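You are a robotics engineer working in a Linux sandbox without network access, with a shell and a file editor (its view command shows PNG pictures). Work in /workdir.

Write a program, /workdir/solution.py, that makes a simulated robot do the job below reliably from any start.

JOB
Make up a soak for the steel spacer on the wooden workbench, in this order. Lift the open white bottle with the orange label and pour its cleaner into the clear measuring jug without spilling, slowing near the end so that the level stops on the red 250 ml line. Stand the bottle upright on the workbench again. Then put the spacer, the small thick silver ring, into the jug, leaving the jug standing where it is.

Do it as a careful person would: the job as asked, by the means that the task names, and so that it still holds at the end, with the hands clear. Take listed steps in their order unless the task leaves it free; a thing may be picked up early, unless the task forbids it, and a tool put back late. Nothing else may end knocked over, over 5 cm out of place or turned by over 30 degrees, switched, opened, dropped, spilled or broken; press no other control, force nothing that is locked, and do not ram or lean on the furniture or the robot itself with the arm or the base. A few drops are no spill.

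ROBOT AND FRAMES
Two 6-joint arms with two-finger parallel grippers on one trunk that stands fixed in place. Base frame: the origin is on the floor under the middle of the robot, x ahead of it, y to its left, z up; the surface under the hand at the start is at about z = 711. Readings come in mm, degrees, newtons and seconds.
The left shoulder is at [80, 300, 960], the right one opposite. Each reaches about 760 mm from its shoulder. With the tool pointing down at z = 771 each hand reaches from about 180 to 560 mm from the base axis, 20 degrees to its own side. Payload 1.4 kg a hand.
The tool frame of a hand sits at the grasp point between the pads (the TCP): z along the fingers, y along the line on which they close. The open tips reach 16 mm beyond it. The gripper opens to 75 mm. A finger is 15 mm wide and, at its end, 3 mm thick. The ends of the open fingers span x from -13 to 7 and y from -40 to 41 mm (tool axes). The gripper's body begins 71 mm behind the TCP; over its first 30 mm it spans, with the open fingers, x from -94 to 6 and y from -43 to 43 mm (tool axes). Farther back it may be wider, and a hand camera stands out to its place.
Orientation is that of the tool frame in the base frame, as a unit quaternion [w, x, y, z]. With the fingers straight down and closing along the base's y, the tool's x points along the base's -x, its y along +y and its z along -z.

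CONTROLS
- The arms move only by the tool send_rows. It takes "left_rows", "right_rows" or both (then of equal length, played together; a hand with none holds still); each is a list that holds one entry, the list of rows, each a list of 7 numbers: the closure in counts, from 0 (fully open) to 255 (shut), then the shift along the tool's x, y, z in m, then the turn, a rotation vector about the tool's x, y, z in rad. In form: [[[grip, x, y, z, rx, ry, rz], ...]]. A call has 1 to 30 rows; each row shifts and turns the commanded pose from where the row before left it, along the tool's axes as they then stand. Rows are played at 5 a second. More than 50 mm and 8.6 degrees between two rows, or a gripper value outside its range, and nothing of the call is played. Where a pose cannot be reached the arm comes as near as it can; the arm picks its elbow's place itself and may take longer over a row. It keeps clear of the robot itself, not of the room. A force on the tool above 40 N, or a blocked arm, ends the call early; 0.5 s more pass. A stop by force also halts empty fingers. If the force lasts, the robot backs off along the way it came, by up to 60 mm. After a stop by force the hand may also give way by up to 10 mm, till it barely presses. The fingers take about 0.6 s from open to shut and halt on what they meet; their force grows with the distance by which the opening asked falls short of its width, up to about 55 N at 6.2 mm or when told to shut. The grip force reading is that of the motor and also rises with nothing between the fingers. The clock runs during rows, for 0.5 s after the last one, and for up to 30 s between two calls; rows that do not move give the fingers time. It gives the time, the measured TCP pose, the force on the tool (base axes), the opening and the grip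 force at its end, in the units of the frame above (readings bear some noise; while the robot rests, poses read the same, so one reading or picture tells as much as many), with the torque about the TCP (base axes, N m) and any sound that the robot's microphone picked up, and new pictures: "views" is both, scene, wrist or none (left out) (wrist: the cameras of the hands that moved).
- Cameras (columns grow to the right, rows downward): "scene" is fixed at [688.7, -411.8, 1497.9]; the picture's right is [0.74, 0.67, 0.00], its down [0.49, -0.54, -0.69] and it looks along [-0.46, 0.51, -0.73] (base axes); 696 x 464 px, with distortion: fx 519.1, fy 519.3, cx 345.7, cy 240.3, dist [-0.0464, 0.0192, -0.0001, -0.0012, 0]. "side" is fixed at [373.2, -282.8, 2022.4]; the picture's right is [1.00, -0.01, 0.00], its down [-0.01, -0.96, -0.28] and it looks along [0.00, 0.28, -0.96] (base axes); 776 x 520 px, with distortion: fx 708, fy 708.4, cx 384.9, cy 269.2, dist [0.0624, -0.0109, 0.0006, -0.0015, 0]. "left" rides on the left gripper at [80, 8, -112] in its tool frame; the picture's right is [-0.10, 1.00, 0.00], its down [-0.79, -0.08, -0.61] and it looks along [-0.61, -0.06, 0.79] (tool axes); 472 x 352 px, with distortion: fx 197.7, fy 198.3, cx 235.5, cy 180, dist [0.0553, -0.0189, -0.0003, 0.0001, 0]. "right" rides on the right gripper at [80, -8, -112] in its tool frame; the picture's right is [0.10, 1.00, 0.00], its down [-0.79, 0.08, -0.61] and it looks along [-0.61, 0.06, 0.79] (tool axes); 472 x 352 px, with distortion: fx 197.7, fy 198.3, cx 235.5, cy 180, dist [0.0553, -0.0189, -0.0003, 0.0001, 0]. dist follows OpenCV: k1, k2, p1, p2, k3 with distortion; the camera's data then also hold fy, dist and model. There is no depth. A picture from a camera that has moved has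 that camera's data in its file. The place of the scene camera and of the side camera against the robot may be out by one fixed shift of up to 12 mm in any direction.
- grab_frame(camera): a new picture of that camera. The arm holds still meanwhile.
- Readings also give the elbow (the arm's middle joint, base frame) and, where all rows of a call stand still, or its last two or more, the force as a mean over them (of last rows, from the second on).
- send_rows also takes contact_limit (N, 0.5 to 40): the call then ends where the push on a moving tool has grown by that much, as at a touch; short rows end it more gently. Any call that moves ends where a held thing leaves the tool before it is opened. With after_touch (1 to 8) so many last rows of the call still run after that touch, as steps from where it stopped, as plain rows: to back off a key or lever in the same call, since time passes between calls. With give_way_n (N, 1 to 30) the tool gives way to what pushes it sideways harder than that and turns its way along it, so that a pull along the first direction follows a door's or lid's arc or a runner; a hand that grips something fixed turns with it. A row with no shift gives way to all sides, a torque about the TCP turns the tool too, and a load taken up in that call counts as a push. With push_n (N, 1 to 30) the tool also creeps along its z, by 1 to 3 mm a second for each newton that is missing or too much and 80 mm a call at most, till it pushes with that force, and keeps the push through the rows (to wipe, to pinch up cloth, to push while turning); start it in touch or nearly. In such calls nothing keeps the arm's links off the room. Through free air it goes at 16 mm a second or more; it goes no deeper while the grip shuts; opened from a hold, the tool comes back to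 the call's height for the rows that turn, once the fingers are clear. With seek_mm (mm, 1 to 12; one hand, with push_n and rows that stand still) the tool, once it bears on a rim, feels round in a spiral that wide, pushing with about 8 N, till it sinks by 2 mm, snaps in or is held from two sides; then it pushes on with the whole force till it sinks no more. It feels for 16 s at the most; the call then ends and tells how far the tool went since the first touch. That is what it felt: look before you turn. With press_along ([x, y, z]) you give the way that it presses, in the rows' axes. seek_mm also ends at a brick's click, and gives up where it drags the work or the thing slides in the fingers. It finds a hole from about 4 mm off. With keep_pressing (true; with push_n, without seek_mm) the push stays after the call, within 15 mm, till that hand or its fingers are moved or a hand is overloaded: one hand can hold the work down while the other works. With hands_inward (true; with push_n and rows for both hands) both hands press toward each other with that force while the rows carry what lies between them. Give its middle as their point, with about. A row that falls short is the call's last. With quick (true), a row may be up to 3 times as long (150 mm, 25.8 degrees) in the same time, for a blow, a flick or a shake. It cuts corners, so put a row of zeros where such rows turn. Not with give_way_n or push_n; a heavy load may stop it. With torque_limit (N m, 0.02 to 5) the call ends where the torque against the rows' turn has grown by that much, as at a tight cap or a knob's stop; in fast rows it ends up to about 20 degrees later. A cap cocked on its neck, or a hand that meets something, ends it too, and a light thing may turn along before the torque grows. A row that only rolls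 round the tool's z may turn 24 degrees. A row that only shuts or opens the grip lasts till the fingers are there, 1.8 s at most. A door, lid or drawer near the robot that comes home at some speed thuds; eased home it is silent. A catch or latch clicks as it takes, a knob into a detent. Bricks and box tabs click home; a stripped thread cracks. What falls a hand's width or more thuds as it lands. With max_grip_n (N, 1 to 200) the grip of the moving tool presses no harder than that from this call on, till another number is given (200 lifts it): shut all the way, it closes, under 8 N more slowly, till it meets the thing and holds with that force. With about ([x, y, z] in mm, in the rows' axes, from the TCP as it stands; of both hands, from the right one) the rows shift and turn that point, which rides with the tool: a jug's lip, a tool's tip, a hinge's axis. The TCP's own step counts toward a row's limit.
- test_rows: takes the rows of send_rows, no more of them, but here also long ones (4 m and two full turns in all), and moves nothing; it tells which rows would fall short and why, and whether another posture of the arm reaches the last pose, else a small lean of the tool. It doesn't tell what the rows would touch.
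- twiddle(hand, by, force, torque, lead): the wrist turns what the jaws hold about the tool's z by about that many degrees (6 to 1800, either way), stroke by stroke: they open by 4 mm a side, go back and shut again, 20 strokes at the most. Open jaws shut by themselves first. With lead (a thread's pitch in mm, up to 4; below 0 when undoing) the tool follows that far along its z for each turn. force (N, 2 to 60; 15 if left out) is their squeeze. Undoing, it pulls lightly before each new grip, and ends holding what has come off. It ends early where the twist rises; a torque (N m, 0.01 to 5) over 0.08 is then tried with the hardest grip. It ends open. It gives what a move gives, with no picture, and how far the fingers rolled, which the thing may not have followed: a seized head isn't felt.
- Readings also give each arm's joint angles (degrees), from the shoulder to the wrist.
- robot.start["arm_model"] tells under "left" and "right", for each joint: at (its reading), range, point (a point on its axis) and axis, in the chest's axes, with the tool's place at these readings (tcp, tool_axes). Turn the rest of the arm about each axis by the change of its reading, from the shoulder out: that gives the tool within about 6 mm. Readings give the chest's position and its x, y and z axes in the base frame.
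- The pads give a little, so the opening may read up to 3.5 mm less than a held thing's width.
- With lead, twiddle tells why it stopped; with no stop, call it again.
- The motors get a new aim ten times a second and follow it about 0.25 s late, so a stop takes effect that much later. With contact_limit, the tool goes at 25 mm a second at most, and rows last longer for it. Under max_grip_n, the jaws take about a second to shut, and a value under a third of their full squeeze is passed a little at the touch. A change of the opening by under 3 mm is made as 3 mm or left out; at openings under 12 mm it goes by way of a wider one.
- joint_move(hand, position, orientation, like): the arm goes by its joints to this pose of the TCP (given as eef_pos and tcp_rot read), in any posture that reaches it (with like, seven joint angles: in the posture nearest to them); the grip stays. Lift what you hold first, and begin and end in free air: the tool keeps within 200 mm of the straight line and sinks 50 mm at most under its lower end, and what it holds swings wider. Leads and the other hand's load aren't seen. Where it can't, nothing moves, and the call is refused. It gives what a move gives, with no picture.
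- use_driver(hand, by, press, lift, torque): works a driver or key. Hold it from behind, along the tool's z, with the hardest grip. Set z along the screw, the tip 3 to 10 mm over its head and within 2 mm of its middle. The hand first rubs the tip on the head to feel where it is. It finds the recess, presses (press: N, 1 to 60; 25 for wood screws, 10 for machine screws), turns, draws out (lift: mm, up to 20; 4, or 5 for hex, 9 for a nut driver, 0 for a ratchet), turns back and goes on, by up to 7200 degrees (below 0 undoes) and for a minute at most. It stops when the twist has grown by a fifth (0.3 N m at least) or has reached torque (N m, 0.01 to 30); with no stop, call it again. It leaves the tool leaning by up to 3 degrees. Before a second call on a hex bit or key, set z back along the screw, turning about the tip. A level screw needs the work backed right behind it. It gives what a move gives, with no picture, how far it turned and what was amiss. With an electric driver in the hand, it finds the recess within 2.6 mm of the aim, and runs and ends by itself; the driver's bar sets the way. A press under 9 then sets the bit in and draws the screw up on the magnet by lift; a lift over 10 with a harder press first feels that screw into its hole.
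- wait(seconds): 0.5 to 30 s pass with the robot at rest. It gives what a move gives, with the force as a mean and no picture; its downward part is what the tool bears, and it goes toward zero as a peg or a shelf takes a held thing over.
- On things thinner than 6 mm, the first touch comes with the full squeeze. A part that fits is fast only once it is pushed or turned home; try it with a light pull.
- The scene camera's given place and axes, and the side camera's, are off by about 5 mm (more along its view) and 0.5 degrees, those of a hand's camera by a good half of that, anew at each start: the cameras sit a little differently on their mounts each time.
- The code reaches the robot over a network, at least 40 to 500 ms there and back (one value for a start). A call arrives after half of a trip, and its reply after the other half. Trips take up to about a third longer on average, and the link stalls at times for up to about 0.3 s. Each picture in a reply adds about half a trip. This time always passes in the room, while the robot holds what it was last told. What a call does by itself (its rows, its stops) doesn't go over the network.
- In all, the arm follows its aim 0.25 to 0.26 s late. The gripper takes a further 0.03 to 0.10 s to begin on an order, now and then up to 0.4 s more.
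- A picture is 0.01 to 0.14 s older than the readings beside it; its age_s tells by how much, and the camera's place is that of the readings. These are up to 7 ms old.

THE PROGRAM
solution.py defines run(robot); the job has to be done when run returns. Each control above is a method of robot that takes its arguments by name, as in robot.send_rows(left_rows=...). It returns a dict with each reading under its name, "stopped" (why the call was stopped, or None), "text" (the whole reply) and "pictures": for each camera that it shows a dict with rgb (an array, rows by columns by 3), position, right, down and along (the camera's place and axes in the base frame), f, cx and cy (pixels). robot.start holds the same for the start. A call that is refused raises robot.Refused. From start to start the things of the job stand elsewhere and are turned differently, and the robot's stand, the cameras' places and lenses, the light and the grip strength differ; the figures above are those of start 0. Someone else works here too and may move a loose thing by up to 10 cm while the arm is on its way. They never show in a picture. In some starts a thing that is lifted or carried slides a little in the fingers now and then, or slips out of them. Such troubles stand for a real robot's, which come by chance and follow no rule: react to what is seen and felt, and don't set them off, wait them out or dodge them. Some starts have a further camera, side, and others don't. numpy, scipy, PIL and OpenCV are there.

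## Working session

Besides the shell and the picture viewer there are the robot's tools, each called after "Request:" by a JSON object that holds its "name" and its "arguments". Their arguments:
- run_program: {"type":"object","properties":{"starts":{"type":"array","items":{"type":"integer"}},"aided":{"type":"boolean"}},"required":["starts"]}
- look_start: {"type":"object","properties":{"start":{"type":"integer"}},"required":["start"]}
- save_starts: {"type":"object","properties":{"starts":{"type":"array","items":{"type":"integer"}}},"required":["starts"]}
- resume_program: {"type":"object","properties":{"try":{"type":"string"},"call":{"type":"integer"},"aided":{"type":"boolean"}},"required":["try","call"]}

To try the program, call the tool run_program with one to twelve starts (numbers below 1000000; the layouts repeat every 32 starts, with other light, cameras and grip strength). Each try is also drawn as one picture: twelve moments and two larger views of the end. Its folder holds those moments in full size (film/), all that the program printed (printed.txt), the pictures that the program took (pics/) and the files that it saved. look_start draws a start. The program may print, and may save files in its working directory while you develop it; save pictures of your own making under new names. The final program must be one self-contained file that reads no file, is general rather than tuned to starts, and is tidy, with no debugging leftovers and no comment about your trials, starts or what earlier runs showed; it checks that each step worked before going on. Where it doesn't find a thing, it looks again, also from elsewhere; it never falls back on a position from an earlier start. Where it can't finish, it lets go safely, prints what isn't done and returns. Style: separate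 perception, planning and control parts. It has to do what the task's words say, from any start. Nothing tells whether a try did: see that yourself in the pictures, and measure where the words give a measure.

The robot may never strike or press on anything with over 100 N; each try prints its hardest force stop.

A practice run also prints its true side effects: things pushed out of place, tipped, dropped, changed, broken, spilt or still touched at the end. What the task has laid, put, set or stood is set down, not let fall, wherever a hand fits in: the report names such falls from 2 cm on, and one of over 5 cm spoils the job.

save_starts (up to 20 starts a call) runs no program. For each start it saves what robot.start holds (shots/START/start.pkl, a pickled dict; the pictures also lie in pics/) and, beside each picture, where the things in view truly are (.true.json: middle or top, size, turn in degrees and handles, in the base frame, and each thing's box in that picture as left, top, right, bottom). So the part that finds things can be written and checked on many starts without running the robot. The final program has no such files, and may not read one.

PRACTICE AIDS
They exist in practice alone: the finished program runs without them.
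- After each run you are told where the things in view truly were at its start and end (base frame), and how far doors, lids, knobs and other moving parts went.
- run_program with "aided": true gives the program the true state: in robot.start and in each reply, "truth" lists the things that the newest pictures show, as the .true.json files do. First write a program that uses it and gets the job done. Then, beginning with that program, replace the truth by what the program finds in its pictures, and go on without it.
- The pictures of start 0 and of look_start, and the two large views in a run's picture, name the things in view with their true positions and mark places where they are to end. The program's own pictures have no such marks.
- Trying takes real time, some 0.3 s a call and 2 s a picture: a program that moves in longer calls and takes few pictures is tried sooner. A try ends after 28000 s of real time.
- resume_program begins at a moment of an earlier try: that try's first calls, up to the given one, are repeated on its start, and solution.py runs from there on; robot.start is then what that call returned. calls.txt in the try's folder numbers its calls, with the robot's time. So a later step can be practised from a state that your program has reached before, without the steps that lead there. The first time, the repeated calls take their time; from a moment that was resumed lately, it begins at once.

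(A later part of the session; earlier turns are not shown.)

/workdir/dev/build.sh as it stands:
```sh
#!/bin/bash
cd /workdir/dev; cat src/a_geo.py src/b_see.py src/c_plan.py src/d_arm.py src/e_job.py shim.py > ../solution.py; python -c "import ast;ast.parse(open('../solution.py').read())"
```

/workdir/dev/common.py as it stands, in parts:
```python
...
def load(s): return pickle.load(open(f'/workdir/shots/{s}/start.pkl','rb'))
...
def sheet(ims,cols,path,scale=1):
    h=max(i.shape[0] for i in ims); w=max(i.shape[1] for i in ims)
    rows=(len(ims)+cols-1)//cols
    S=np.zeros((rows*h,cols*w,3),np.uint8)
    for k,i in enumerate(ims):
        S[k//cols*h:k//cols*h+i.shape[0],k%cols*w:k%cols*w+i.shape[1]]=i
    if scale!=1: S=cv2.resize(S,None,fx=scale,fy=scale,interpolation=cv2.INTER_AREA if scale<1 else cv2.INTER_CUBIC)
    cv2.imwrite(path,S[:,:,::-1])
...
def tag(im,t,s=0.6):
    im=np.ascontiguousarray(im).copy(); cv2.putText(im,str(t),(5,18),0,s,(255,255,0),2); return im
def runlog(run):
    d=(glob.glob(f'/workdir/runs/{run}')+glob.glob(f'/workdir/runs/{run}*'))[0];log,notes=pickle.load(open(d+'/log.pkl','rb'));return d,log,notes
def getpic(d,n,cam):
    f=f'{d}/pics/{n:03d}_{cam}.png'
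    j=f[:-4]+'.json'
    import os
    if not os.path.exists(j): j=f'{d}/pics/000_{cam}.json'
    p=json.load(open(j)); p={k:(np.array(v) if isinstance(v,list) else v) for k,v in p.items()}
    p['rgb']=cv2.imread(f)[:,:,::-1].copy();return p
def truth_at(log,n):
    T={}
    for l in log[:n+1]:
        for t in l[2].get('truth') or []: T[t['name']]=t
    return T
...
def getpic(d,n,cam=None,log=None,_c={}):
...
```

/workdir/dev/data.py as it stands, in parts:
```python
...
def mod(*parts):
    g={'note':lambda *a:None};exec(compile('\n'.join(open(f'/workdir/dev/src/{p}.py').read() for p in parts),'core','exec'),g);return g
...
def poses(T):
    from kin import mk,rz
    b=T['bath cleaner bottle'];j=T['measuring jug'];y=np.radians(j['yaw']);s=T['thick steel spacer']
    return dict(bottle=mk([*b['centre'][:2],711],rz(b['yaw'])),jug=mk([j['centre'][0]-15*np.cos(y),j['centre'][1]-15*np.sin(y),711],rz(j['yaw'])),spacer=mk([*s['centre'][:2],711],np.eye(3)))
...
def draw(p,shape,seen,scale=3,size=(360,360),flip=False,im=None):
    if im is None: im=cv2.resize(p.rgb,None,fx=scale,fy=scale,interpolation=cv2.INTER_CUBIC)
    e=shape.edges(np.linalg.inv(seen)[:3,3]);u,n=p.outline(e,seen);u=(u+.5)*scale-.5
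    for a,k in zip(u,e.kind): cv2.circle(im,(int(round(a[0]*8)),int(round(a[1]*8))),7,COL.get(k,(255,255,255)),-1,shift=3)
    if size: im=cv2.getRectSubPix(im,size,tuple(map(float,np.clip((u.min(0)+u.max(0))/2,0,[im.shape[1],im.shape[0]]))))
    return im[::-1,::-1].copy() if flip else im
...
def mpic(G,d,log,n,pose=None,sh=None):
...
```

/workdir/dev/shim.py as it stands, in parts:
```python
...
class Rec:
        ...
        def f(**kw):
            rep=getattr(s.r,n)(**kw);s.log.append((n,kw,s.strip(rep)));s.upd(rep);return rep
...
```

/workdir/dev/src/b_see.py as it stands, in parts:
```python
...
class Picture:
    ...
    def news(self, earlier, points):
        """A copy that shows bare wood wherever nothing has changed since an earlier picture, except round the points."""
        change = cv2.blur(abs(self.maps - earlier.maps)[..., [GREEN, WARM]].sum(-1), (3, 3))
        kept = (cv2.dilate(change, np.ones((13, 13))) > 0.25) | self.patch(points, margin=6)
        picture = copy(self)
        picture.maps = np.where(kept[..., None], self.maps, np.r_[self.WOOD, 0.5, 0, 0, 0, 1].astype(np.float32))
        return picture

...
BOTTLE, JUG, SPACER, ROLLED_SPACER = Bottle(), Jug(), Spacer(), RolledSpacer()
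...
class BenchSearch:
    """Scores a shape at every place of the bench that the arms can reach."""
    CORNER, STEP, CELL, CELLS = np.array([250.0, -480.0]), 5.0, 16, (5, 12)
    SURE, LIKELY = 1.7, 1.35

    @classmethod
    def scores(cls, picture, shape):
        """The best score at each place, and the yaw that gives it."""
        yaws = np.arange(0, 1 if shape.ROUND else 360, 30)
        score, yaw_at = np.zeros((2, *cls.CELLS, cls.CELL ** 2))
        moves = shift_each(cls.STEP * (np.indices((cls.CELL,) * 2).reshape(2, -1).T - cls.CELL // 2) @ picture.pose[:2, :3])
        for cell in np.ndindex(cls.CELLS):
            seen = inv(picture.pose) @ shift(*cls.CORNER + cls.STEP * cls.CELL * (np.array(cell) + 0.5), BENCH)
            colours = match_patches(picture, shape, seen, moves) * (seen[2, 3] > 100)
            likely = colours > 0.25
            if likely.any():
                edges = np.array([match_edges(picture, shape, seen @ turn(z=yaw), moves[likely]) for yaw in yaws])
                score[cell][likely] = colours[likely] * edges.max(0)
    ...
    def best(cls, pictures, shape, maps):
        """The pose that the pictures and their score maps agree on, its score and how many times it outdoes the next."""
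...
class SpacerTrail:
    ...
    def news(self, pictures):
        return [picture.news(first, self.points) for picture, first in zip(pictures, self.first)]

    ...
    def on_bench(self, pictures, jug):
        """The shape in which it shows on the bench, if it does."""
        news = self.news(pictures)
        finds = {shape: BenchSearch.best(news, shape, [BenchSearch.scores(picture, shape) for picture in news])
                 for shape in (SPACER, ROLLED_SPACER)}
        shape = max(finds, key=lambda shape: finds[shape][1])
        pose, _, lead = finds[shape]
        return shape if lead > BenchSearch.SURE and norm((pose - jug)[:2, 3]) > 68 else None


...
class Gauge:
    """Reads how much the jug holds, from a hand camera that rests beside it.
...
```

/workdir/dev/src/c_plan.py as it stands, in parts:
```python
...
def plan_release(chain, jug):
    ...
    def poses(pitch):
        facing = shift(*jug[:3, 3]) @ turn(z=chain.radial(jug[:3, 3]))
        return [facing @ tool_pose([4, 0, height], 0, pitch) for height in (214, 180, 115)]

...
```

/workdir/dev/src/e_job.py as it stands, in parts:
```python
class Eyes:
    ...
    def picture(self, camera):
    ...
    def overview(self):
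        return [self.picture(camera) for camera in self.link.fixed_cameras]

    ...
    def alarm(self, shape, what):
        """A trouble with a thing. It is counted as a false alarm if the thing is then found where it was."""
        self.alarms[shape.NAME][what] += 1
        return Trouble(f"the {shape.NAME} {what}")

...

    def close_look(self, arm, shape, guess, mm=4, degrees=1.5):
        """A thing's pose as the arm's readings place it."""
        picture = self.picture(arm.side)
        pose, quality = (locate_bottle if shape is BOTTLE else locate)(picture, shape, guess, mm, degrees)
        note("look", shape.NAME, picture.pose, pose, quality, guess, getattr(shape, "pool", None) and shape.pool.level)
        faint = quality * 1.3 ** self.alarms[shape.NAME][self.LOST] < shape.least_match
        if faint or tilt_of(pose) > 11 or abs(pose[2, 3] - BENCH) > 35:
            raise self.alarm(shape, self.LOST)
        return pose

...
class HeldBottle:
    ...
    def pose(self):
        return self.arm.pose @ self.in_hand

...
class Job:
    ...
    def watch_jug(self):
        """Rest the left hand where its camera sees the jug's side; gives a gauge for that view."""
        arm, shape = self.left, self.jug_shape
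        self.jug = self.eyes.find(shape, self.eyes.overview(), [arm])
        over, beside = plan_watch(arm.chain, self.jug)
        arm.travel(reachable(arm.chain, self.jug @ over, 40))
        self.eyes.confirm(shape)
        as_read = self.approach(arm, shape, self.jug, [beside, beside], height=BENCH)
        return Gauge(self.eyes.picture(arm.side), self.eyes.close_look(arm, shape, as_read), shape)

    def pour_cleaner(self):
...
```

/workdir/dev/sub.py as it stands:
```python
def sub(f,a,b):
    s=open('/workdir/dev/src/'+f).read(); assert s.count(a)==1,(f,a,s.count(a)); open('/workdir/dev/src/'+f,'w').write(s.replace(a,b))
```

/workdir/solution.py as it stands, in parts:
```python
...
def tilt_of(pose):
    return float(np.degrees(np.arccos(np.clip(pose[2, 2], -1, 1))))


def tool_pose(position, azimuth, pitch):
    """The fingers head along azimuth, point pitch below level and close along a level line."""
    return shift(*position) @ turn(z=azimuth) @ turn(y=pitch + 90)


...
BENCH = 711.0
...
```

View /workdir/v/a.png

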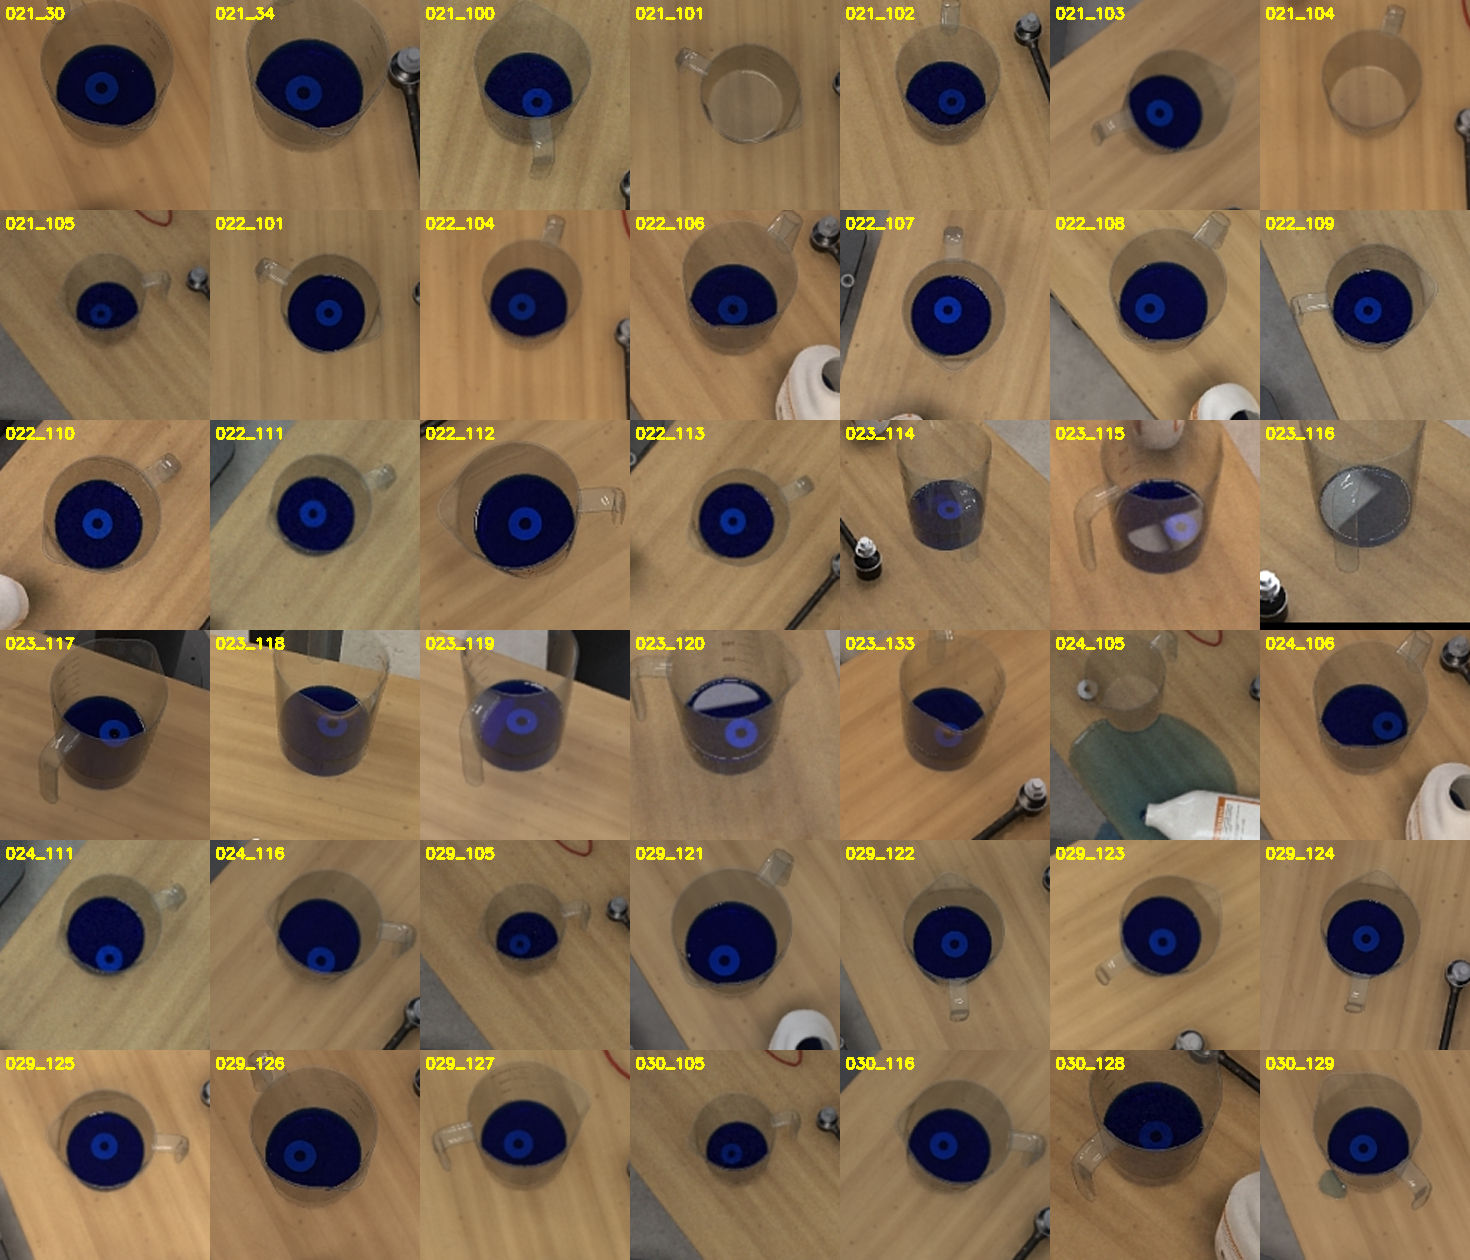

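```bash
cd /workdir/dev; cat > t76.py <<'E'
from data import *;G=mod('a_geo','b_see','c_plan');globals().update(G)
import os
rows=defaultdict(list)
for pre in sys.argv[1].split(','):
  for d in sorted(glob.glob(f'/workdir/runs/{pre}_*')):
    if not os.path.exists(d+'/log.pkl'): continue
    log,notes=pickle.load(open(d+'/log.pkl','rb'));found={};out=[]
    for n in notes:
        if n[1]=='find': found[n[2]]=n[3]
        if n[1]=='look' and n[2] in found and found[n[2]] is not None:
            e=norm((n[4]-found[n[2]])[:2,3]);k=n[2]+('W' if n[7] else '');rows[k].append((e,d.split('/')[-1]))
for k,v in rows.items():
    e=np.array([a for a,_ in v]);print(k,len(e),np.percentile(e,[50,90,99,100]),sorted({(b,int(a)) for a,b in v if a>30},key=lambda t:-t[1])[:12])
E
OMP_NUM_THREADS=1 python t76.py 019,020,021,022,023,029
```

```text
bottle 280 [11.1 23.1 64.6 80.4] [('023_start116', 80), ('023_start116', 74), ('023_start116', 67), ('023_start116', 63), ('023_start116', 57), ('023_start116', 56), ('023_start116', 54), ('023_start116', 49), ('023_start116', 48), ('023_start116', 43), ('029_start121', 41), ('023_start116', 41)]
jug 94 [10.8 18.  23.5 23.7] []
spacer 162 [ 8.6 16.4 27.8 35.1] [('019_start30', 35), ('019_start30', 31)]
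jugW 80 [10.4 22.2 29.1 29.3] []
```

```bash
cd /workdir/dev; python - <<'E'
from sub import sub
sub('e_job.py','''        faint = quality * 1.3 ** self.alarms[shape.NAME][self.LOST] < shape.least_match
        if faint or tilt_of(pose) > 11 or abs(pose[2, 3] - BENCH) > 35:
''','''        alarms = self.alarms[shape.NAME][self.LOST]
        faint = quality * 1.3 ** alarms < shape.least_match
        elsewhere = norm((pose - self.last_seen[shape.NAME][1])[:2, 3]) > 45 + 10 * alarms
        if faint or elsewhere or tilt_of(pose) > 11 or abs(pose[2, 3] - BENCH) > 35:
''')
sub('c_plan.py','tool_pose([4, 0, height], 0, pitch) for height in (214, 180, 115)','tool_pose([3, 0, height], 0, pitch) for height in (214, 180, 123)')
E
bash build.sh; cat x_fault.py >> ../solution.py; echo "MODES=('off',)" >> ../solution.py; grep -n "def add_spacer" -A18 src/e_job.py | head -30
```

```text
387:    def add_spacer(self):
388-        arm = self.left
389-        free = self.clear_hands()
390-        arm.travel(arm.rest)
391-        pictures = self.eyes.overview()
392-        self.jug = self.eyes.find(self.jug_shape, pictures, free)
393-        if arm in free:
394-            if self.trail and self.trail.in_jug(pictures, self.jug):
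395-                return
396-            self.take_spacer(pictures, free)
397-        self.approach(arm, self.jug_shape, self.jug, plan_release(arm.chain, self.jug), BENCH + 215)
398-        if not arm.holds(self.SPACER_WIDTHS):
399-            raise Trouble("the spacer left the fingers")
400-        arm.withdraw(play=7)
401-        pictures = self.eyes.confirm(self.jug_shape)
402-        if not self.trail.in_jug(pictures, self.jug) and self.trail.on_bench(pictures, self.jug):
403-            raise Trouble("the spacer missed the jug")
404-
405-
```

Request:
{"name": "run_program", "arguments": {"starts": [129,128,106], "aided": true}}

```text
start 129: the program ran to its end; ended at 415 s after 267 calls; force stops 0; side effects: none; picture: runs/031_start129/film.png
truly, at the start (base frame, mm): bath cleaner bottle middle [345.0, -172.0, 835.0], turned 132.0 degrees; measuring jug middle [429.0, 64.0, 783.0], turned -72.0 degrees; wooden workbench top [660.0, -87.0, 711.0], turned -90.0 degrees; thick steel spacer middle [548.0, 218.0, 720.0], turned -32.0 degrees; lid middle [500.0, -380.0, 723.0], turned -90.0 degrees; red bar bush middle [610.0, -260.0, 733.0], turned -90.0 degrees; red bar bush middle [620.0, -350.0, 733.0], turned -90.0 degrees; two-core probe lead middle [668.0, 343.0, 714.0]; red test probe middle [600.0, 503.0, 722.0], turned 90.0 degrees; short end link nut middle [665.0, -110.0, 759.0], turned 90.0 degrees; long end link nut middle [600.0, 45.0, 759.0], turned -90.0 degrees; long end link middle [600.0, -56.0, 742.0], turned -90.0 degrees; grease tub lid middle [730.0, -430.0, 760.0], turned -90.0 degrees; grease tub middle [730.0, -430.0, 736.0], turned -90.0 degrees; vice jaw middle [310.0, -670.0, 781.0], slid to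 0.0 (shut 0.0, open 80.0); short end link middle [665.0, -34.0, 742.0], turned 90.0 degrees
truly, at the end (base frame, mm): bath cleaner bottle middle [352.0, -180.0, 835.0], turned 75.0 degrees; measuring jug middle [429.0, 64.0, 783.0], turned -71.0 degrees; wooden workbench top [660.0, -87.0, 711.0], turned -90.0 degrees; thick steel spacer middle [417.0, 81.0, 724.0], turned 20.0 degrees; vice jaw middle [310.0, -670.0, 781.0], slid to 0.0 (shut 0.0, open 80.0); lid middle [500.0, -380.0, 723.0], turned -90.0 degrees; vice screw bar middle [235.0, -670.0, 757.0], turned to 0.0 degrees (shut 0.0, open 200.0); red test probe middle [600.0, 503.0, 722.0], turned 90.0 degrees; red bar bush middle [620.0, -350.0, 733.0], turned -90.0 degrees; red bar bush middle [610.0, -260.0, 733.0], turned -90.0 degrees
truly, parts that move: vice jaw slides from 0 (shut) to 80 (open) mm: 0 at the start, 0 to 0 on the way, 0 at the end; vice screw bar turns from 0 (shut) to 200 (open) degrees: 0 at the start, 0 to 0 on the way, 0 at the end; test supply power key slides from 0 (shut) to 2 (open) mm: -0 at the start, -0 to -0 on the way, -0 at the end; parts scale tare button slides from 0 (shut) to 2 (open) mm: -0 at the start, -0 to -0 on the way, -0 at the end; parts bath run key slides from 0 (shut) to 2 (open) mm: -0 at the start, -0 to -0 on the way, -0 at the end
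inject off bottle 134 60
inject off jug 213 61
Starting the step again: the jug is not seen where it was.
The jug holds 251 ml.
inject off jug 48 87
inject off spacer 151 38
Starting the step again: the jug is not seen where it was.
inject off jug 228 60
Starting the step again: the jug is not seen where it was.

start 128: the program ran to its end; ended at 265 s after 261 calls; force stops 0; side effects: none; picture: runs/031_start128/film.png
truly, at the start (base frame, mm): bath cleaner bottle middle [382.0, -142.0, 835.0], turned 149.0 degrees; measuring jug middle [417.0, 23.0, 783.0], turned 179.0 degrees; wooden workbench top [610.0, -87.0, 711.0], turned -90.0 degrees; thick steel spacer middle [435.0, 157.0, 720.0], turned -100.0 degrees; lid middle [450.0, -380.0, 723.0], turned -90.0 degrees; red bar bush middle [560.0, -260.0, 733.0], turned -90.0 degrees; red bar bush middle [570.0, -350.0, 733.0], turned -90.0 degrees; two-core probe lead middle [618.0, 343.0, 714.0]; red test probe middle [550.0, 503.0, 722.0], turned 90.0 degrees; short end link nut middle [615.0, -110.0, 759.0], turned 90.0 degrees; long end link nut middle [550.0, 45.0, 759.0], turned -90.0 degrees; grease tub lid middle [680.0, -430.0, 760.0], turned -90.0 degrees; long end link middle [550.0, -56.0, 742.0], turned -90.0 degrees; grease tub middle [680.0, -430.0, 736.0], turned -90.0 degrees; short end link middle [615.0, -34.0, 742.0], turned 90.0 degrees; steel parts dish middle [540.0, -620.0, 732.0], turned -90.0 degrees
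truly, at the end (base frame, mm): bath cleaner bottle middle [389.0, -138.0, 835.0], turned 76.0 degrees; measuring jug middle [417.0, 23.0, 783.0], turned 179.0 degrees; wooden workbench top [610.0, -87.0, 711.0], turned -90.0 degrees; thick steel spacer middle [420.0, 27.0, 724.0], turned -45.0 degrees; lid middle [450.0, -380.0, 723.0], turned -90.0 degrees; vice jaw middle [260.0, -670.0, 781.0], slid to 0.0 (shut 0.0, open 80.0); vice screw bar middle [185.0, -670.0, 757.0], turned to 0.0 degrees (shut 0.0, open 200.0); red test probe middle [550.0, 503.0, 722.0], turned 90.0 degrees; red bar bush middle [570.0, -350.0, 733.0], turned -90.0 degrees; red bar bush middle [560.0, -260.0, 733.0], turned -90.0 degrees; steel parts dish middle [540.0, -620.0, 732.0], turned -90.0 degrees; two-core probe lead middle [618.0, 343.0, 714.0]
truly, parts that move: vice jaw slides from 0 (shut) to 80 (open) mm: 0 at the start, 0 to 0 on the way, 0 at the end; vice screw bar turns from 0 (shut) to 200 (open) degrees: 0 at the start, 0 to 0 on the way, 0 at the end; parts scale tare button slides from 0 (shut) to 2 (open) mm: -0 at the start, -0 to -0 on the way, -0 at the end; parts bath run key slides from 0 (shut) to 2 (open) mm: -0 at the start, -0 to -0 on the way, -0 at the end; test supply power key slides from 0 (shut) to 2 (open) mm: -0 at the start, -0 to -0 on the way, -0 at the end
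inject off bottle 285 66
Starting the step again: the bottle is not seen where it was.
inject off jug 1 56
Starting the step again: the jug is not seen where it was.
The jug holds 244 ml.
inject off jug 49 74
inject off spacer 18 63
Starting the step again: the spacer is not seen where it was.

start 106: the program ran to its end; ended at 474 s after 426 calls; force stops 0; side effects: spilled 149 ml or g; something was spilt; picture: runs/031_start106/film.png
truly, at the start (base frame, mm): bath cleaner bottle middle [493.0, -81.0, 835.0], turned -21.0 degrees; measuring jug middle [518.0, 79.0, 783.0], turned 18.0 degrees; wooden workbench top [710.0, -37.0, 711.0], turned -90.0 degrees; thick steel spacer middle [451.0, 305.0, 720.0], turned -4.0 degrees; lid middle [550.0, -330.0, 723.0], turned -90.0 degrees; red bar bush middle [670.0, -300.0, 733.0], turned -90.0 degrees; red bar bush middle [660.0, -210.0, 733.0], turned -90.0 degrees; vice jaw middle [360.0, -620.0, 781.0], slid to 0.0 (shut 0.0, open 80.0); long end link nut middle [650.0, 95.0, 759.0], turned -90.0 degrees; vice screw bar middle [285.0, -620.0, 757.0], turned to 0.0 degrees (shut 0.0, open 200.0); two-core probe lead middle [718.0, 393.0, 714.0]; red test probe middle [650.0, 553.0, 722.0], turned 90.0 degrees; steel parts dish middle [640.0, -570.0, 732.0], turned -90.0 degrees; grease tub lid middle [780.0, -380.0, 760.0], turned -90.0 degrees; long end link middle [650.0, -6.0, 742.0], turned -90.0 degrees; short end link nut middle [715.0, -60.0, 759.0], turned 90.0 degrees
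truly, at the end (base frame, mm): bath cleaner bottle middle [510.0, -86.0, 835.0], turned 48.0 degrees; measuring jug middle [517.0, 79.0, 783.0], turned 18.0 degrees; wooden workbench top [710.0, -37.0, 711.0], turned -90.0 degrees; thick steel spacer middle [451.0, 305.0, 720.0], turned -4.0 degrees; vice jaw middle [360.0, -620.0, 781.0], slid to 0.0 (shut 0.0, open 80.0); vice screw bar middle [285.0, -620.0, 757.0], turned to 0.0 degrees (shut 0.0, open 200.0); lid middle [550.0, -330.0, 723.0], turned -90.0 degrees
truly, parts that move: vice jaw slides from 0 (shut) to 80 (open) mm: 0 at the start, 0 to 0 on the way, 0 at the end; vice screw bar turns from 0 (shut) to 200 (open) degrees: 0 at the start, 0 to 0 on the way, 0 at the end; parts bath run key slides from 0 (shut) to 2 (open) mm: -0 at the start, -0 to -0 on the way, -0 at the end; parts scale tare button slides from 0 (shut) to 2 (open) mm: -0 at the start, -0 to -0 on the way, -0 at the end; test supply power key slides from 0 (shut) to 2 (open) mm: -0 at the start, -0 to -0 on the way, -0 at the end
inject off bottle 286 48
inject off jug 93 69
Starting the step again: the level cannot be read.
Starting the step again: the level cannot be read.
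Starting the step again: the jug is nowhere to be seen.
Starting the step again: the jug is nowhere to be seen.
Starting the step again: the jug is nowhere to be seen.
Starting the step again: the jug is nowhere to be seen.
Starting the step again: the jug is nowhere to be seen.
Starting the step again: the jug is nowhere to be seen.
Starting the step again: the jug is nowhere to be seen.
Starting the step again: the jug is nowhere to be seen.
Starting the step again: the jug is nowhere to be seen.
Starting the step again: the jug is nowhere to be seen.
Starting the step again: the jug is nowhere to be seen.
Starting the step again: the jug is nowhere to be seen.
Starting the step again: the jug is nowhere to be seen.
Not done: pour the cleaner up to the 250 ml line; stand the bottle on the bench; put the spacer into the jug.
```

```bash
cd /workdir/dev; cat > t77.py <<'E'
from data import *;G=mod('a_geo','b_see','c_plan');globals().update(G)
d,log,notes=runlog(sys.argv[1])
T=poses(truth_at(log,0));print('jug true',T['jug'][:3,3]);ims=[]
for n in notes:
    if n[0]>int(sys.argv[2]): break
    if n[1]=='find': print(n[0],'find',n[2],None if n[3] is None else n[3][:3,3],n[4:])
    elif n[1]=='look':
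        print(n[0],'look',n[2],n[4][:3,3],'q',round(n[5],2),'tilt',round(tilt_of(n[4]),1))
        if n[2]=='jug':
            p=mpic(G,d,log,n[0],n[3]);ims.append(tag(draw(p,JUG,inv(p.pose)@n[4],1.5,None),n[0]))
    elif n[1]=='pour': print(n[0],np.array([x if x is not None else np.nan for x in n[2:]],float))
    elif n[1] in('trouble','drift','bared'): print(n)
    elif n[1]=='gauge': print(n[0],'gauge',n[3],n[4:])
last=[i for i,l in enumerate(log) if l[0]=='grab_frame' and l[1]['camera']=='left' and i<=[n[0] for n in notes if n[1]=='trouble'][0]]
for i in last[-8::4]+last[-1:]: ims.append(tag(cv2.resize(getpic(d,i)['rgb'],None,fx=1.5,fy=1.5),i))
sheet(ims,2,'/workdir/v/a.png')
E
OMP_NUM_THREADS=1 python t77.py 031_start106 150
```

```text
jug true [503.7  74.4 711. ]
6 find jug [500.6  87.6 711. ] (np.True_, 0)
6 find bottle [489.4 -72.8 711. ] (np.True_, 0)
(9, 'bared', 'bottle', 0.0, 0.0)
10 look bottle [487.6 -89.6 709.1] q 0.67 tilt 1.2
(15, 'bared', 'bottle', 0.0, 0.0)
16 look bottle [490.  -88.1 710.4] q 0.63 tilt 1.1
(21, 'bared', 'bottle', 0.0, 0.0)
29 find jug [499.9  83.9 711. ] (np.True_, 0)
29 find bottle [491.8 -80.1 711. ] (np.True_, 0)
(32, 'bared', 'bottle', 0.0, 0.0)
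33 look bottle [ 486.5 -100.4  707.1] q 0.69 tilt 5.4
(36, 'bared', 'bottle', 0.0, 0.0)
37 look bottle [491.2 -91.1 704.8] q 0.52 tilt 2.6
(41, 'bared', 'bottle', 0.0, 0.0)
42 look bottle [494.2 -89.3 705.4] q 0.49 tilt 2.0
(45, 'bared', 'bottle', 0.0, 0.0)
46 look bottle [494.4 -87.6 704.4] q 0.45 tilt 1.5
(49, 'bared', 'bottle', 0.0, 0.0)
52 find jug [501.1  85.2 711. ] (np.True_, 0)
(55, 'bared', 'jug', 0.0, 0.0)
(58, 'bared', 'jug', 0.0, 0.0)
59 look jug [498.5 143.5 728.8] q 0.18 tilt 4.2
(62, 'bared', 'jug', 0.0, 0.0)
64 look jug [498.4 140.5 732.4] q 0.16 tilt 4.4
(77, 'drift', 2.0, 0.7671723365783691)
77 [103.8  42.   41.8   0.    nan   0.    0. ]
(79, 'drift', 2.0, 0.775700032711029)
79 [105.1  45.   44.4   0.    nan   0.    0. ]
(81, 'drift', 2.8284271247461903, 0.776935875415802)
81 [106.4  48.   46.8   0.    nan   0.    0. ]
(83, 'drift', 2.8284271247461903, 0.7797039151191711)
83 [107.7  51.   50.    0.    nan   0.    0. ]
(85, 'drift', 2.0, 0.7726356983184814)
85 [109.1  54.   52.9   0.    nan   0.    0. ]
(87, 'drift', 2.0, 0.7813943028450012)
87 [110.4  57.   55.6   0.    nan   0.    0. ]
(89, 'drift', 2.0, 0.7789899706840515)
89 [111.7  59.7  58.5   0.    nan   0.    0. ]
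(91, 'drift', 2.8284271247461903, 0.7779185771942139)
91 [113.   62.3  60.6   0.    nan   0.    0. ]
(97, 'drift', 2.8284271247461903, 0.7742249965667725)
97 [115.5  62.3  62.8   0.    nan   0.    0. ]
(99, 'drift', 2.8284271247461903, 0.7693096995353699)
99 [118.3  64.6  65.3   0.    nan   0.    0. ]
(101, 'drift', 2.8284271247461903, 0.7688722014427185)
101 [119.6  66.7  67.5   0.    nan   0.    0. ]
(103, 'drift', 2.8284271247461903, 0.767425537109375)
103 [120.9  68.7  69.5   0.    nan   0.    0. ]
(105, 'drift', 2.8284271247461903, 0.7657408714294434)
105 [122.2  70.6  71.4   0.    nan   0.    0. ]
(107, 'drift', 2.8284271247461903, 0.7650347948074341)
107 [123.6  72.4  73.2   0.    nan   0.    0. ]
(109, 'drift', 2.8284271247461903, 0.7629812359809875)
109 [124.9  74.   74.7   0.    nan   0.    0. ]
(111, 'drift', 2.8284271247461903, 0.7668296098709106)
111 [126.   75.6  76.5   0.    nan   0.    0. ]
(113, 'drift', 2.8284271247461903, 0.7644239068031311)
113 [127.   77.1  78.2   0.    nan   0.    0. ]
(115, 'drift', 2.8284271247461903, 0.7667074799537659)
115 [128.1  78.5  79.6   0.    nan   0.    0. ]
(117, 'drift', 2.8284271247461903, 0.7664260864257812)
117 [129.2  79.9  81.    0.    nan   0.    0. ]
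(119, 'drift', 2.8284271247461903, 0.7649877071380615)
119 [130.3  81.3  82.7   0.    nan   0.    0. ]
(122, 'drift', 2.8284271247461903, 0.7646958231925964)
122 [130.3  81.3  82.7   0.    nan   0.    0. ]
(124, 'drift', 2.8284271247461903, 0.7593810558319092)
124 [133.   82.6  84.    0.    nan   0.    0. ]
126 [134.1  83.9  85.4   0.1   nan   2.8   0.6]
128 [135.2  85.   86.8   0.4   nan  11.4   5.2]
130 gauge [ 8.1 -1.4 -0.2 -3.1 -3.5  7.1] (np.float64(20.49254437043904), 0.2981120832102575)
130 [136.2  85.6  87.3   0.6   nan  20.    8.2]
132 gauge [ 5.8  1.6 -1.  10.3 -1.2 -7.8] (np.float64(21.473127083506206), 0.17849889550526257)
132 [137.5  86.1  87.9   0.8   nan  25.4   6. ]
134 gauge [ 3.2  4.3 -2.4 21.2  1.6 -2.4] (6.0, 0.18831635511472938)
134 [138.7  86.7  88.2   0.9   nan  30.3   4.1]
136 gauge [  6.8  -4.    0.5 -16.5  -3.7   1. ] (np.float64(20.87599390986554), 0.13629615198624528)
136 [139.9  87.3  89.    1.1   nan  33.7   3.5]
138 gauge [ 6.3  3.4  1.1 21.9 -3.8  2.6] (np.float64(18.19239440802499), 0.1449870949264857)
138 [141.1  88.   89.6   1.1   nan  36.5   2.6]
140 gauge [ 6.2  3.1  2.2 20.   3.2  1.2] (np.float64(21.39358155106442), 0.14790129716074316)
141 gauge [ 4.8  3.5  2.5 22.   1.5 -1.1] (np.float64(15.712785111461509), 0.14731631982291016)
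142 gauge [ 4.2  3.2  3.3 20.4  4.   2.1] (np.float64(9.314220322757047), 0.15332017730335984)
(142, 'trouble', 'the level cannot be read')
```

View /workdir/v/a.png

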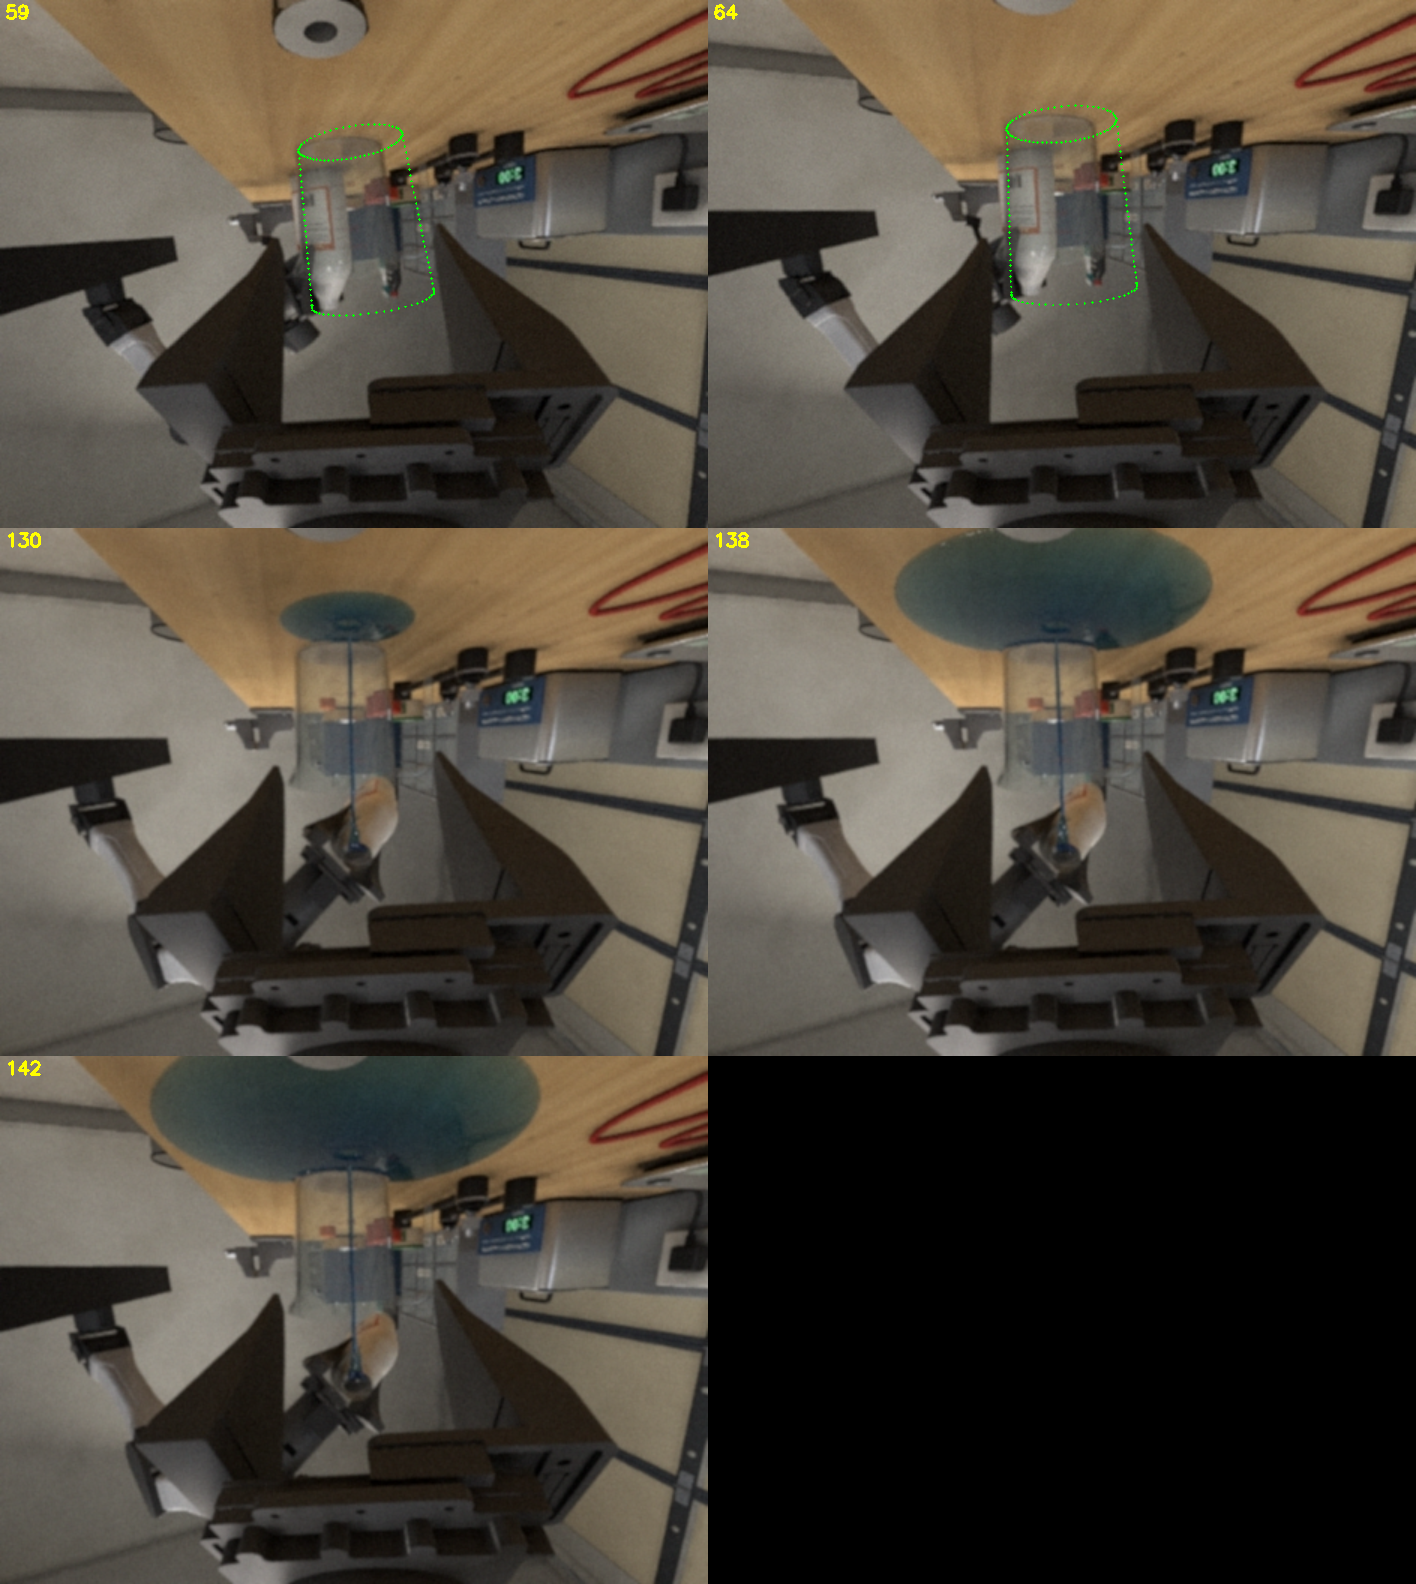

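```bash
cd /workdir/dev; cat > t78.py <<'E'
from data import *;G=mod('a_geo','b_see','c_plan');globals().update(G)
import os,time
for pre in sys.argv[1].split(','):
  for d in sorted(glob.glob(f'/workdir/runs/{pre}_*')):
    if not os.path.exists(d+'/log.pkl'): continue
    log,notes=pickle.load(open(d+'/log.pkl','rb'))
    pours=[n[0] for n in notes if n[1]=='pour']
    if not pours: continue
    b=[n for n in notes if n[1]=='bared' and n[2]=='jug' and n[0]<pours[0]][-1];f=[n for n in notes if n[1]=='find' and n[2]=='jug' and n[0]<pours[0]][-1]
    k=len(b)-3;held=[n for n in notes if n[1]=='held'][0][5]
    pics=[mpic(G,d,log,b[0]-k+1+i,held[i]) for i in range(k)];t=time.time()
    maps=[BenchSearch.scores(p,JUG) for p in pics];out=[]
    for sel in ([slice(0,2),slice(1,2)] if k==2 else [slice(0,1)]):
        pose,sc,lead=BenchSearch.best(pics[sel],JUG,maps[sel])
        out.append('lead %5.1f off %5.1f'%(lead,-1 if pose is None else norm((pose-f[3])[:2,3])))
    print(d.split('/')[-1],'|'.join(out),'%.1fs'%(time.time()-t),flush=True)
E
export OMP_NUM_THREADS=1; (python t78.py 022,023 > /tmp/a.txt 2>&1 &  python t78.py 029,030,031,021 > /tmp/b.txt 2>&1; wait); cat /tmp/a.txt /tmp/b.txt
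```

```text
022_start101 lead   6.2 off   0.3|lead   2.6 off   2.1 0.6s
022_start104 lead   6.4 off   0.6|lead   4.5 off   1.8 0.3s
022_start106 lead   5.7 off   1.8|lead   5.3 off   4.1 0.4s
022_start107 lead   5.8 off   0.6|lead   4.5 off   3.5 0.5s
022_start108 lead   4.9 off   0.3|lead   3.2 off   3.5 0.7s
022_start109 lead   4.2 off   0.1|lead   2.9 off   3.5 0.7s
022_start110 lead   5.5 off   0.5|lead   2.5 off   2.8 0.8s
022_start111 lead   4.4 off   0.2|lead   3.3 off   2.5 0.9s
022_start112 lead   3.3 off   1.2|lead   1.2 off 179.1 0.8s
022_start113 lead   5.9 off   0.8|lead   4.9 off   2.0 0.5s
023_start114 lead   4.0 off   0.3 0.2s
023_start115 lead   3.4 off   1.3 0.2s
023_start116 lead   2.6 off   4.7 0.2s
023_start117 lead   4.7 off   0.3 0.3s
023_start118 lead   5.7 off   2.8 0.3s
023_start119 lead   3.8 off   0.3 0.5s
023_start120 lead   4.7 off   0.8 0.3s
023_start133 lead   5.5 off   2.2 0.3s
029_start105 lead   4.3 off   0.4|lead   4.2 off   2.1 0.8s
029_start121 lead   4.6 off   0.5|lead   3.0 off   5.1 1.0s
029_start122 lead   7.0 off   0.4|lead   5.2 off   8.4 0.9s
029_start123 lead   5.9 off   0.1|lead   4.0 off   0.5 0.5s
029_start124 lead   6.1 off   0.5|lead   5.4 off   2.8 0.9s
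029_start125 lead   7.6 off   0.2|lead   4.7 off   3.3 0.7s
029_start126 lead   5.0 off   0.2|lead   4.5 off   4.7 0.6s
029_start127 lead   5.1 off   0.5|lead   2.7 off   4.0 0.6s
030_start105 lead   4.6 off   1.0|lead   3.8 off   1.1 0.7s
030_start116 lead   4.2 off   0.8|lead   3.1 off   0.4 0.8s
030_start128 lead   4.5 off   4.0|lead   5.1 off   8.6 0.7s
030_start129 lead   5.3 off   0.8|lead   5.0 off   2.3 1.0s
031_start106 lead   6.1 off   0.5|lead   5.8 off   4.4 0.6s
031_start128 lead   4.5 off   2.5|lead   5.1 off   1.5 0.7s
031_start129 lead   5.4 off   1.4|lead   4.9 off   3.4 1.0s
021_start100 lead   5.1 off   0.7|lead   4.8 off   2.9 0.8s
021_start102 lead   4.6 off   0.4|lead   4.1 off   3.2 0.7s
021_start103 lead   6.3 off   0.1|lead   3.7 off   1.9 0.9s
021_start105 lead   4.5 off   0.2|lead   3.7 off   2.8 0.8s
021_start30 lead   4.8 off   0.9|lead   4.7 off   2.4 0.7s
021_start34 lead   5.1 off   0.2|lead   5.0 off   3.5 0.7s
```

```bash
cd /workdir/dev; python - <<'E'
from sub import sub
sub('b_see.py','''    @classmethod
    def best(cls, pictures, shape, maps):
        """The pose that the pictures and their score maps agree on, its score and how many times it outdoes the next."""
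''','''    @classmethod
    def best(cls, pictures, shape, maps=None):
        """The pose that the pictures and their score maps agree on, its score and how many times it outdoes the next."""
        maps = maps or [cls.scores(picture, shape) for picture in pictures]
''')
sub('b_see.py','''        news = self.news(pictures)
        finds = {shape: BenchSearch.best(news, shape, [BenchSearch.scores(picture, shape) for picture in news])
                 for shape in (SPACER, ROLLED_SPACER)}
''','''        news = self.news(pictures)
        finds = {shape: BenchSearch.best(news, shape) for shape in (SPACER, ROLLED_SPACER)}
''')
sub('e_job.py','''    def close_look(self, arm, shape, guess, mm=4, degrees=1.5):
''','''    def search_again(self, shape):
        """See that a fresh search does not clearly show a thing elsewhere than it was last found."""
        pose, _, lead = BenchSearch.best(self.overview(), shape)
        leeway = 12 + 8 * self.alarms[shape.NAME][self.MOVED]
        if lead > BenchSearch.SURE and norm((pose - self.last_seen[shape.NAME][1])[:2, 3]) > leeway:
            raise self.alarm(shape, self.MOVED)

    def close_look(self, arm, shape, guess, mm=4, degrees=1.5):
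''')
sub('e_job.py','''        return Gauge(self.eyes.picture(arm.side), self.eyes.close_look(arm, shape, as_read), shape)
''','''        gauge = Gauge(self.eyes.picture(arm.side), self.eyes.close_look(arm, shape, as_read), shape)
        self.eyes.search_again(shape)
        return gauge
''')
E
bash build.sh; cat x_fault.py >> ../solution.py; echo "MODES=('off',)" >> ../solution.py
```

```text
(no output)
```

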